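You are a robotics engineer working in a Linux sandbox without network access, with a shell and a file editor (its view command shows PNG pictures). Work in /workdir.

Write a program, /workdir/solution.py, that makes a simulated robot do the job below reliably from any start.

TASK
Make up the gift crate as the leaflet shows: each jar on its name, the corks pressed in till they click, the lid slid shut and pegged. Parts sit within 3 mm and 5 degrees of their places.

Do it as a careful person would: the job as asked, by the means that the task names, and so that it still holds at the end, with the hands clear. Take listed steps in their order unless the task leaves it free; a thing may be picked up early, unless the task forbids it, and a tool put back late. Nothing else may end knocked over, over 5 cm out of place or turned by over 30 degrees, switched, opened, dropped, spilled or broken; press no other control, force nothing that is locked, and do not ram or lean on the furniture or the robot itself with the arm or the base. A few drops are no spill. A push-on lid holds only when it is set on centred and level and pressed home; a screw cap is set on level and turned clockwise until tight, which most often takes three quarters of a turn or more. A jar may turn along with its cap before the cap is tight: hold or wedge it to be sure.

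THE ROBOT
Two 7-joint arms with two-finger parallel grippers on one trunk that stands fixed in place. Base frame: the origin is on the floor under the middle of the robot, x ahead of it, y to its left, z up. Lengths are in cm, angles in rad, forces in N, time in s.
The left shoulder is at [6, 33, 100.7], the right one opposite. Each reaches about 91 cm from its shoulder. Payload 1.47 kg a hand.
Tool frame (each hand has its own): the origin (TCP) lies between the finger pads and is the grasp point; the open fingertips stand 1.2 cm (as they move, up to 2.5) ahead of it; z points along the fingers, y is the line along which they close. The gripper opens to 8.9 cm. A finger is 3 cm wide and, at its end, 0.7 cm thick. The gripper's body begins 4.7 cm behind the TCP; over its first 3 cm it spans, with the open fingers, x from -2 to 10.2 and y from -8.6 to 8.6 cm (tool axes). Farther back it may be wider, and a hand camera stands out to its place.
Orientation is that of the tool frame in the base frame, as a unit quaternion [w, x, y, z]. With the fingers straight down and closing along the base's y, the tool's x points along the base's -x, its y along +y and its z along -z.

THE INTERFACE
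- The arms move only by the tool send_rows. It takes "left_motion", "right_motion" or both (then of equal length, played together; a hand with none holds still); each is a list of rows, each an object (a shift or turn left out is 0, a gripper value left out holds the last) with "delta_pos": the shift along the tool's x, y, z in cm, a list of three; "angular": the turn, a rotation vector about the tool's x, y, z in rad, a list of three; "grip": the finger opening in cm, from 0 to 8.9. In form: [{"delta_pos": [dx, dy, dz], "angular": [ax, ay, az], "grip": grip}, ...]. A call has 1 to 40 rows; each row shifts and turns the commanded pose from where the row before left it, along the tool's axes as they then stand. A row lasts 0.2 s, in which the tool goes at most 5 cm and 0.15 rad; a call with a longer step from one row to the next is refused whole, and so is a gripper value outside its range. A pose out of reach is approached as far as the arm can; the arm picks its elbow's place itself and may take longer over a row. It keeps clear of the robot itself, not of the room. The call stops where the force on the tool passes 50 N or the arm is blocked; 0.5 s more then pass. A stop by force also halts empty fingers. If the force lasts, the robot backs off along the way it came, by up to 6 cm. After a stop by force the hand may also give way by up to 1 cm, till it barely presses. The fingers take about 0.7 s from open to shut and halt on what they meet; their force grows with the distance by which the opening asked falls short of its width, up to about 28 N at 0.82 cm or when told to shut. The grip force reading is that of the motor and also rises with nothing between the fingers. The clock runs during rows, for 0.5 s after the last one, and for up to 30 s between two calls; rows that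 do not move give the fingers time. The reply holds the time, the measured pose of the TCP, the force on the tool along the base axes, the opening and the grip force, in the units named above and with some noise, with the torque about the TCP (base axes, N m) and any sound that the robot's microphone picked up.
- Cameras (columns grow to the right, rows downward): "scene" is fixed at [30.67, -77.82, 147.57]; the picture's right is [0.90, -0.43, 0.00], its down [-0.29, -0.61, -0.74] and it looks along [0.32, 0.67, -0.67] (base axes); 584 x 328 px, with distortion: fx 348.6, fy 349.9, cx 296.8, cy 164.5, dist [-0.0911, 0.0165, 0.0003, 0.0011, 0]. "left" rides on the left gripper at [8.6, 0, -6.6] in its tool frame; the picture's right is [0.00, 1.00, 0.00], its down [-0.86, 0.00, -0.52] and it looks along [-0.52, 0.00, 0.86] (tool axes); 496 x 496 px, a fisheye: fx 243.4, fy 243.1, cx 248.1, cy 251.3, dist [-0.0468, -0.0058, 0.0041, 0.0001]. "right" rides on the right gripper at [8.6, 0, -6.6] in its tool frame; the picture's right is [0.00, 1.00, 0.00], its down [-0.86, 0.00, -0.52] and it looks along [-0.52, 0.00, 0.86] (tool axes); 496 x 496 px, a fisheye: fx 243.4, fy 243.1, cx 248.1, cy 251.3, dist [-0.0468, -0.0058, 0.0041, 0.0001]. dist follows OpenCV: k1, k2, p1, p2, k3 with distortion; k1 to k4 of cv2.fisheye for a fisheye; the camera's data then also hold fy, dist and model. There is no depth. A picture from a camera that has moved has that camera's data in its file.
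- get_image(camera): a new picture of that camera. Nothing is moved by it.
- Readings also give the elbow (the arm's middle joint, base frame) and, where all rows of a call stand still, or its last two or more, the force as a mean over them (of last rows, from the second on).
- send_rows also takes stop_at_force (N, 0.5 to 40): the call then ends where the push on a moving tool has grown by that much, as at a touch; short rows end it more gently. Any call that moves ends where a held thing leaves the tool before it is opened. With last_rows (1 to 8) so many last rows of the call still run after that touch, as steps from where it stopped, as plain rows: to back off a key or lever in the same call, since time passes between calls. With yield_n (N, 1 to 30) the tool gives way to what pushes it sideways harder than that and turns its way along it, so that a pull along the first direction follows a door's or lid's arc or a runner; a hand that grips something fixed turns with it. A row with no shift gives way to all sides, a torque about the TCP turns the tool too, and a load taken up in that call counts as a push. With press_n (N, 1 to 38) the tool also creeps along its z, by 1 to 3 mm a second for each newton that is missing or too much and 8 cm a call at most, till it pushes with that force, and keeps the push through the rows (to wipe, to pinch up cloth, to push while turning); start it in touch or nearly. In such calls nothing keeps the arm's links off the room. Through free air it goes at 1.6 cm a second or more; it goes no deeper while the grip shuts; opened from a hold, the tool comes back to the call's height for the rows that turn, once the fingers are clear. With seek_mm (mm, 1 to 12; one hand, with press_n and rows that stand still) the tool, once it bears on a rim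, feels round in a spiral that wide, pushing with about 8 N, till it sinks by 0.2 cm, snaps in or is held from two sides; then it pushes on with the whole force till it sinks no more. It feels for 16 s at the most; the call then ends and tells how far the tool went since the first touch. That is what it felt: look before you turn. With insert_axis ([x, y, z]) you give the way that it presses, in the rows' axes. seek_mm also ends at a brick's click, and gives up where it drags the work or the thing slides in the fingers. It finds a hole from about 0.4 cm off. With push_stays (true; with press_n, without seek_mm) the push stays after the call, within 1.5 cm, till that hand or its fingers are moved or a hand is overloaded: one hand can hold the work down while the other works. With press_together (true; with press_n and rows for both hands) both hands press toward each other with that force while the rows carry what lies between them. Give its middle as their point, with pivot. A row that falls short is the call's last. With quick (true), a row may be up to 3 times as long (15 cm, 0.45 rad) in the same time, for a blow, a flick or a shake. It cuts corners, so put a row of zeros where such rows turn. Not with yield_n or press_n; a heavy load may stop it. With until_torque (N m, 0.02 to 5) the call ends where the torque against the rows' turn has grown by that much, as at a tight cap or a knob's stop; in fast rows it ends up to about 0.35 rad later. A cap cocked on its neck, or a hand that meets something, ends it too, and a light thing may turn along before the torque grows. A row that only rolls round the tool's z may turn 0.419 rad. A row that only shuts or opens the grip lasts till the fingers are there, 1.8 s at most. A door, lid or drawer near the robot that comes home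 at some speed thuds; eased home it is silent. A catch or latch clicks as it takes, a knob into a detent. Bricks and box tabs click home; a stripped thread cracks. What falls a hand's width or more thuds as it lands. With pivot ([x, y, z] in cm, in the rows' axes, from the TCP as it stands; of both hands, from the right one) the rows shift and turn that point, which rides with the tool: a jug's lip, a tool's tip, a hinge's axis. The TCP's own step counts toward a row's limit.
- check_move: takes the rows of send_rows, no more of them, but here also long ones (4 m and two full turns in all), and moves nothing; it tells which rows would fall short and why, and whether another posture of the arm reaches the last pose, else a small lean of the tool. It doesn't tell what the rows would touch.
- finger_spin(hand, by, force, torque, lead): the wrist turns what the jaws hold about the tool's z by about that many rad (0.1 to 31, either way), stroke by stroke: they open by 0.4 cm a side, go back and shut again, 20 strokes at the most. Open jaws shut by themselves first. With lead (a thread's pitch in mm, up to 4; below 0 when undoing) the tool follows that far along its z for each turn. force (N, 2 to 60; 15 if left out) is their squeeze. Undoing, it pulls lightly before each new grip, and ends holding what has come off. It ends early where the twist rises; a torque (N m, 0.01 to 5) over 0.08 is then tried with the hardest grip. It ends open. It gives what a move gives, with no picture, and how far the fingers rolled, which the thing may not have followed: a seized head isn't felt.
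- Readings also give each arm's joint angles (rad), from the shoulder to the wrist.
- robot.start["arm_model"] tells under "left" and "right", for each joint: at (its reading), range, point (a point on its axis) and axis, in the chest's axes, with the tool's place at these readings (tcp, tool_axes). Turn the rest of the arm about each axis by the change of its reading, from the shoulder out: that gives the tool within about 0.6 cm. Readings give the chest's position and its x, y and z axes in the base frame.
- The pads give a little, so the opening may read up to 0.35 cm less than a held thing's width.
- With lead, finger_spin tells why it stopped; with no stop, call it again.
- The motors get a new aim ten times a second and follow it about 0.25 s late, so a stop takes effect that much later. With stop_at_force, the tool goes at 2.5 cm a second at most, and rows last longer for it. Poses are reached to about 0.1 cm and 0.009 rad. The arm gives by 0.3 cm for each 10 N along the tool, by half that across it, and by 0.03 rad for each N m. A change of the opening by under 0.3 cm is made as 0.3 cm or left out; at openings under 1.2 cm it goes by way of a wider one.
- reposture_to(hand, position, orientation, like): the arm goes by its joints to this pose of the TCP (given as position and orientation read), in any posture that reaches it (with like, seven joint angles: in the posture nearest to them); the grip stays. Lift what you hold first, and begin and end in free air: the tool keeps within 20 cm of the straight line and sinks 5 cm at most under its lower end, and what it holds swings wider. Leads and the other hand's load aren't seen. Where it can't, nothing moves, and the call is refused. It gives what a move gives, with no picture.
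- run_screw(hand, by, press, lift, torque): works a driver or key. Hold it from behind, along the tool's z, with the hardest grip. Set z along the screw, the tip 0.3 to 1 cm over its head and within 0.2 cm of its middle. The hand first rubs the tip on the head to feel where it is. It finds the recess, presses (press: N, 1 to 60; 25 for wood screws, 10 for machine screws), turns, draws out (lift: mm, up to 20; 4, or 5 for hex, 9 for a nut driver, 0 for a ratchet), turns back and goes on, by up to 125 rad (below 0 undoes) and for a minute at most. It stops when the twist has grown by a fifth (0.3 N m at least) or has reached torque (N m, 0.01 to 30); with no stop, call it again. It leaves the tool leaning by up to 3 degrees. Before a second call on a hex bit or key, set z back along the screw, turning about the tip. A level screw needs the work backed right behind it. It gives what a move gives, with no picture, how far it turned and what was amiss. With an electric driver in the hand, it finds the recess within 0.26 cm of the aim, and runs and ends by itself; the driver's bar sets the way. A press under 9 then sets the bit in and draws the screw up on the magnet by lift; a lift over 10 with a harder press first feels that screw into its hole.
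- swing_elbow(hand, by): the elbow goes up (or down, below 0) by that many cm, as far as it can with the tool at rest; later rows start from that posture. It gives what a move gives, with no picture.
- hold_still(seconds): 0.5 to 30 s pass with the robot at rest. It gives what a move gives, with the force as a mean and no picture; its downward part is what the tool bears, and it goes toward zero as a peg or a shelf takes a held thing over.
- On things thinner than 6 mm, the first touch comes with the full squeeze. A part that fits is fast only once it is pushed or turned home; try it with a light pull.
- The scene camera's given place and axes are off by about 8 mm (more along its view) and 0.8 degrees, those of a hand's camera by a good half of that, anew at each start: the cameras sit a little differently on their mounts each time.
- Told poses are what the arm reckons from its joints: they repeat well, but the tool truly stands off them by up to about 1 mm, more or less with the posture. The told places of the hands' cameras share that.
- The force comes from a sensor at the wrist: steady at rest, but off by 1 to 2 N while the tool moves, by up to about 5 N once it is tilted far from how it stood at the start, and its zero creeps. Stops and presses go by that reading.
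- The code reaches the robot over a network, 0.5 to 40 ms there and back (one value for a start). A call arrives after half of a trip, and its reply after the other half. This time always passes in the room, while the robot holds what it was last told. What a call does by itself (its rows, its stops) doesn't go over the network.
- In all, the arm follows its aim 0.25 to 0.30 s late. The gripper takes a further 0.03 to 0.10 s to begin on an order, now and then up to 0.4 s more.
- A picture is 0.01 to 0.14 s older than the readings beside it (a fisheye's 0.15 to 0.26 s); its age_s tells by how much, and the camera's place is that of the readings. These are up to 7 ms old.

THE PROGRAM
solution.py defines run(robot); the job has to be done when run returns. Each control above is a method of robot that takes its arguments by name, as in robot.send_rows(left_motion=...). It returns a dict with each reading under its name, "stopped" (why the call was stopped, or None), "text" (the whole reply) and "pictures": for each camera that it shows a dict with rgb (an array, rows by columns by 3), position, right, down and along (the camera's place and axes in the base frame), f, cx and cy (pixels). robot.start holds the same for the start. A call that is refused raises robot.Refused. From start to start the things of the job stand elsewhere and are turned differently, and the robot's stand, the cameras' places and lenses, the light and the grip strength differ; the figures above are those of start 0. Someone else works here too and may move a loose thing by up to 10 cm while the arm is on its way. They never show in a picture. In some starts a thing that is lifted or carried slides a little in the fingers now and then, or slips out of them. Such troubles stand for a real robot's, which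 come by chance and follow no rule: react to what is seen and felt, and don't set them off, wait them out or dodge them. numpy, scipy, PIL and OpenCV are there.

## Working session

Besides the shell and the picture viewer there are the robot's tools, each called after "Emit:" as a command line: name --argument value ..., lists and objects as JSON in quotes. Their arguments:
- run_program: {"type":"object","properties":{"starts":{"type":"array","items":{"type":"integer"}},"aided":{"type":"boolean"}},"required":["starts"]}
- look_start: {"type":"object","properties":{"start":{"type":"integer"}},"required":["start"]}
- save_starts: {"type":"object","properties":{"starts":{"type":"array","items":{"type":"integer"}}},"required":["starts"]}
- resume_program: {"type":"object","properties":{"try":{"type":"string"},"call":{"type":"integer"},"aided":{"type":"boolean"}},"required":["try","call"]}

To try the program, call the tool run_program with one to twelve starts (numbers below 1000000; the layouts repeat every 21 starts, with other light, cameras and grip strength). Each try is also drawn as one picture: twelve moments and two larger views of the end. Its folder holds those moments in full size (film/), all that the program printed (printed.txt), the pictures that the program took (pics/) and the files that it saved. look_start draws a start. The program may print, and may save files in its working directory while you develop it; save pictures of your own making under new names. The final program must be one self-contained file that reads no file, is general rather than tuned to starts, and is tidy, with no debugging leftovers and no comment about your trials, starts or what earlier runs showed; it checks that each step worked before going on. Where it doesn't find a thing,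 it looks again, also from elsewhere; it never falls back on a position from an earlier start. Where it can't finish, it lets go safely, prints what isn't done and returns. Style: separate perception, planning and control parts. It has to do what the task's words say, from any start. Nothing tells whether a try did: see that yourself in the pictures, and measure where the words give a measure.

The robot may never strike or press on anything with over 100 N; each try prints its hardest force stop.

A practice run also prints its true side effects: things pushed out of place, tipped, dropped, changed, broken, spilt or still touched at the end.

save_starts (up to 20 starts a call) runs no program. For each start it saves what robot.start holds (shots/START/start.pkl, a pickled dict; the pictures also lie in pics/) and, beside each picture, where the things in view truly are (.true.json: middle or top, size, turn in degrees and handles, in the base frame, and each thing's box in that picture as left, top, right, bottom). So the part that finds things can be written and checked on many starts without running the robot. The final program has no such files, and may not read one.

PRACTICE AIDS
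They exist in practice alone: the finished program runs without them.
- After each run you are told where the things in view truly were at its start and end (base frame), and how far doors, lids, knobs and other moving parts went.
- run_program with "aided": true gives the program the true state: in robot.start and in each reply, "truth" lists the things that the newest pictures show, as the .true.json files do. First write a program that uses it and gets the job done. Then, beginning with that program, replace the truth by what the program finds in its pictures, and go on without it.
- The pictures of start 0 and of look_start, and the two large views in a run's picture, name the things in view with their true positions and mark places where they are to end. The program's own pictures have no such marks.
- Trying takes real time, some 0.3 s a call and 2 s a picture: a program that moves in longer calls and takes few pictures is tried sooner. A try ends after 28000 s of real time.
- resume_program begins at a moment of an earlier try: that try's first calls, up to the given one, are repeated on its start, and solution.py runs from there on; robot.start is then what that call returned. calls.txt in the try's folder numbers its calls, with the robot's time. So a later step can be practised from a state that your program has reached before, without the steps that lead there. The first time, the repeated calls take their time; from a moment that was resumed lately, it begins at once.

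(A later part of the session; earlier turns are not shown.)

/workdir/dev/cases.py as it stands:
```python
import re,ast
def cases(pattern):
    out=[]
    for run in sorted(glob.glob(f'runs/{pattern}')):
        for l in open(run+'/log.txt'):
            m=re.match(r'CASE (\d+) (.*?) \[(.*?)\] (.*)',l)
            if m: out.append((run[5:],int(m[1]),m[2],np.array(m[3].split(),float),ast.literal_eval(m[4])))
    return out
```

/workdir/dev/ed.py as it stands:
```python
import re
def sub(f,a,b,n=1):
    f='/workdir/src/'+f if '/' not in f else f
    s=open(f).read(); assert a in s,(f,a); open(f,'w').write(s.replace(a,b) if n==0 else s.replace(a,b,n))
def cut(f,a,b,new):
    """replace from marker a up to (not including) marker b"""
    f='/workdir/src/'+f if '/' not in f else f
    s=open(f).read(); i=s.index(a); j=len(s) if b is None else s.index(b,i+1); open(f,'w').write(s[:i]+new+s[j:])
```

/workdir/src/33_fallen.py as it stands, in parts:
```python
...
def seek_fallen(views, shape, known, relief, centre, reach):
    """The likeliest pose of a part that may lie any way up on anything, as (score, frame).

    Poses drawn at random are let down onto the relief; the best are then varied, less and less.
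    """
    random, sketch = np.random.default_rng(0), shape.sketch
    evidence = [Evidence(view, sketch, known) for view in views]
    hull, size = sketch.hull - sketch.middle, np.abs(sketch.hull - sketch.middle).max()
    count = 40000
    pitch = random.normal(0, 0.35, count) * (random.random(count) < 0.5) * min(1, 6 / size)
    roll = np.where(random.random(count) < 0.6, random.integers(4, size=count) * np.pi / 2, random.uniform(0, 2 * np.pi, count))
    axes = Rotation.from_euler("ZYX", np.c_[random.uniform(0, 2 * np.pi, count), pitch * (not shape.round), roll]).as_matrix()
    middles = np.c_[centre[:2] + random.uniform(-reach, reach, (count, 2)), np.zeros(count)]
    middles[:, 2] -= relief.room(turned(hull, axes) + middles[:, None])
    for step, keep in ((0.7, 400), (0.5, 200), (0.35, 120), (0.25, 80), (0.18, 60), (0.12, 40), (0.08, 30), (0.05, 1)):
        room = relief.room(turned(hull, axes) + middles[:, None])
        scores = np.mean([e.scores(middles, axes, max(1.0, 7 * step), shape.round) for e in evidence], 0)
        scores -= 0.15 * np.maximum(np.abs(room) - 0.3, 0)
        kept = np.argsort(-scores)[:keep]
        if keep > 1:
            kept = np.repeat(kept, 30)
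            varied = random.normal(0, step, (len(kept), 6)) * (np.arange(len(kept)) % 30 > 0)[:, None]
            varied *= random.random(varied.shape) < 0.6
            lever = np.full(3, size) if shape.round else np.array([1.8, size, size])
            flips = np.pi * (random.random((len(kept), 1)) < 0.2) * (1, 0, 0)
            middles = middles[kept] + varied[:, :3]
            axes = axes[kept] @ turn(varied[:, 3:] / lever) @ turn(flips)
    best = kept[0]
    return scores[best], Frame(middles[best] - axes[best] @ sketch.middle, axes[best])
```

```bash
cd /workdir; cat > /tmp/e.py <<'E'
exec(open('dev/ed.py').read())
sub('src/33_fallen.py','count = 40000','count = 32000')
E
python3 /tmp/e.py; export OMP_NUM_THREADS=1; rm -f v/a.png; python3 dev/t_fall.py '020_*' 0 1 17 18 20 29 31 44 46 59 2 4 6 70 32 36 37 62 12 13 14 2>&1 | tail -22
```

```text
0 long di sc0.46 sh0.79 z81.6 tilt89/90 true 90 err [-0.  0.  0.] 5s
1 short d sc0.55 sh0.97 z76.2 tilt1/0 true 0 err [-0. -0. -0.] 3s
17 long di sc0.96 sh0.98 z74.3 tilt98/101 true 99 err [-0.   0.  -0.1] 5s
18 short d sc0.79 sh0.79 z74.4 tilt79/79 true 21 err [-3.2  5.9 -1.8] 3s
20 short d sc0.87 sh0.84 z74.4 tilt97/97 true 0 err [ 0.8 -2.7 -1.4] 3s
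29 short d sc0.92 sh0.78 z74.6 tilt111/116 true 117 err [ 0.  -0.1 -0.3] 3s
31 short d sc0.87 sh0.92 z74.1 tilt94/100 true 98 err [ 0.   0.1 -0.3] 3s
44 short d sc0.54 sh0.82 z76.1 tilt179/175 true 80 err [-11.1  -2.1  -2.4] 3s
46 short d sc0.72 sh0.97 z75.8 tilt93/90 true 90 err [0.  0.2 0.1] 3s
59 short d sc0.58 sh0.84 z75.7 tilt1/1 true 0 err [ 0.   0.  -0.1] 3s
2 pesto j sc0.44 sh0.77 z76.1 tilt101/92 true 90 err [-0.1  0.1  0. ] 3s
4 pepper  sc0.78 sh0.86 z76.0 tilt90/89 true 90 err [-0.   0.2 -0.1] 4s
6 salt ja sc0.55 sh0.78 z75.8 tilt178/179 true 180 err [-0.   0.2 -0.3] 4s
70 olive j sc0.47 sh0.80 z76.0 tilt97/90 true 90 err [-0.1  0.1 -0.1] 4s
32 pesto j sc0.60 sh0.81 z76.1 tilt94/90 true 90 err [-0.1  0.  -0. ] 4s
36 juniper sc0.48 sh0.75 z75.9 tilt98/93 true 90 err [ 0.  -0.  -0.2] 4s
37 saffron sc0.48 sh0.77 z76.3 tilt89/90 true 90 err [ 0.1 -0.  -0.4] 4s
62 salt ja sc0.48 sh0.91 z76.1 tilt85/89 true 90 err [-0.2  0.   0. ] 4s
12 cork sc0.78 sh0.90 z74.9 tilt2/1  4s
13 cork sc0.71 sh0.91 z74.8 tilt3/1  4s
14 cork sc0.76 sh0.90 z74.9 tilt3/1  4s
```

View /workdir/v/a.png

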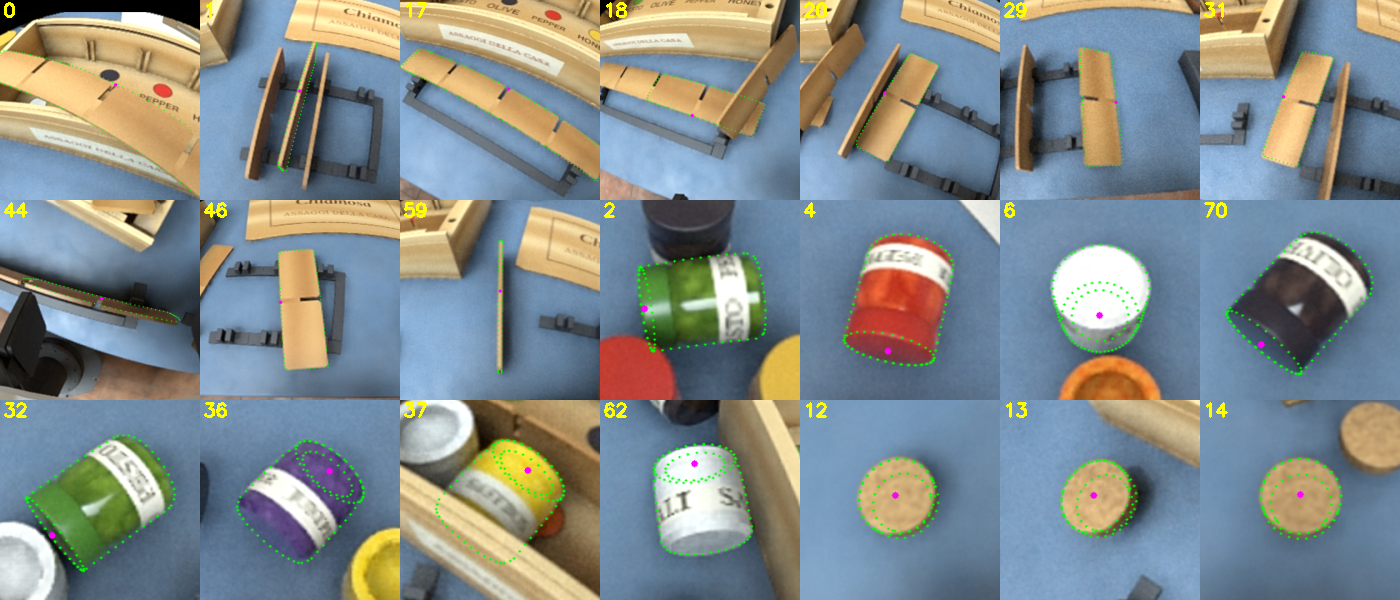

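```bash
cd /workdir; export OMP_NUM_THREADS=1; rm -f v/a.png; python3 dev/t_fall.py '020_*' 3 5 7 9 10 11 21 22 23 33 34 35 47 48 49 50 51 60 61 63 69 71 72 78 79 15 24 25 26 27 38 39 40 41 52 53 54 55 64 65 66 67 73 74 75 76 80 81 82 2>&1 | tail -50 | cut -c1-80 | sed 's/ jar//; s/true //; s/ [0-9]*s$//' | paste - - 
```

```text
3 olive j sc0.60 sh0.89 z76.5 tilt4/3 0 err [ 0.2  0.1 -0.1]	5 honey j sc0.68 sh0.86 z76.5 tilt3/1 0 err [ 0.   0.2 -0.1]
7 juniper sc0.52 sh0.74 z75.9 tilt3/2 0 err [ 0.   0.2 -0.2]	9 olive j sc0.42 sh0.81 z76.6 tilt5/1 0 err [ 0. -0.  0.]
10 honey j sc0.74 sh0.97 z76.6 tilt2/1 0 err [ 0. -0. -0.]	11 saffron sc0.00 sh0.00 z76.2 tilt87/87 85 err [   0.2    9.4 6076. ]
21 pesto j sc0.53 sh0.89 z76.6 tilt7/1 0 err [ 0.1 -0.  -0. ]	22 pepper  sc0.75 sh0.91 z76.1 tilt95/92 90 err [ 0.  0. -0.]
23 saffron sc0.73 sh0.95 z76.1 tilt4/0 0 err [-0.  0. -0.]	33 olive j sc0.43 sh0.82 z75.8 tilt93/90 90 err [-0.  -0.1 -0.3]
34 pepper  sc0.78 sh0.96 z76.5 tilt2/1 0 err [ 0.  -0.1 -0.1]	35 chilli  sc0.75 sh0.94 z76.0 tilt3/1 0 err [-0.  -0.  -0.1]
47 pesto j sc0.67 sh0.93 z76.7 tilt3/2 0 err [0.1 0.1 0.1]	48 pepper  sc0.70 sh0.88 z77.2 tilt9/7 0 err [0.3 0.  0. ]
49 chilli  sc0.72 sh0.93 z76.1 tilt5/1 0 err [ 0.   0.1 -0. ]	50 juniper sc0.51 sh0.95 z76.1 tilt3/1 0 err [-0.4  6.8 -0. ]
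51 saffron sc0.64 sh0.93 z76.7 tilt96/90 90 err [ 0.1  0.2 -0. ]	60 olive j sc0.51 sh0.86 z76.0 tilt92/92 90 err [-0.1 -0.  -0.1]
61 pepper  sc0.79 sh0.83 z76.5 tilt9/7 0 err [ 0.1 -0.1 -0.1]	63 chilli  sc0.63 sh0.81 z76.0 tilt6/2 0 err [-0.1  0.  -0.1]
69 pesto j sc0.55 sh0.69 z76.1 tilt98/91 90 err [-0. -0.  0.]	71 pepper  sc0.69 sh0.78 z77.2 tilt7/6 0 err [0.2 0.1 0. ]
72 honey j sc0.27 sh0.49 z76.5 tilt105/104 90 err [0.3 0.3 0.4]	78 olive j sc0.58 sh0.94 z76.6 tilt3/2 0 err [ 0.1 -0.   0. ]
79 honey j sc0.58 sh0.71 z77.1 tilt14/9 0 err [ 0.3  0.1 -0.1]	15 cork sc0.79 sh0.89 z74.8 tilt2/1 
24 cork sc0.76 sh0.92 z74.8 tilt5/3 	25 cork sc0.79 sh0.88 z74.8 tilt1/1 
26 cork sc0.76 sh0.90 z74.8 tilt6/2 0 err [ 0.  -0.  -0.2]	27 cork sc0.77 sh0.89 z74.8 tilt7/3 0 err [ 0.   0.  -0.2]
38 cork sc0.77 sh0.89 z74.8 tilt5/1 	39 cork sc0.74 sh0.70 z74.7 tilt4/4 
40 cork sc0.78 sh0.90 z74.9 tilt4/3 0 err [ 0.  -0.  -0.1]	41 cork sc0.74 sh0.66 z74.9 tilt5/11 
52 cork sc0.77 sh0.91 z74.9 tilt1/1 	53 cork sc0.67 sh0.75 z74.9 tilt18/4 
54 cork sc0.77 sh0.89 z74.9 tilt3/1 	55 cork sc0.77 sh0.89 z74.9 tilt3/1 
64 cork sc0.61 sh0.88 z74.9 tilt5/2 	65 cork sc0.38 sh0.77 z82.3 tilt6/2 
66 cork sc0.12 sh0.63 z76.1 tilt56/58 	67 cork sc0.26 sh0.60 z75.4 tilt168/172 
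73 cork sc0.73 sh0.90 z74.9 tilt10/0 	74 cork sc0.74 sh0.89 z74.9 tilt9/1 
75 cork sc0.78 sh0.89 z74.8 tilt6/2 	76 cork sc0.78 sh0.89 z74.8 tilt5/1 
80 cork sc0.77 sh0.90 z74.9 tilt2/1 	81 cork sc0.79 sh0.88 z74.8 tilt0/1 
82 cork sc0.77 sh0.92 z74.9 tilt5/2 	
```

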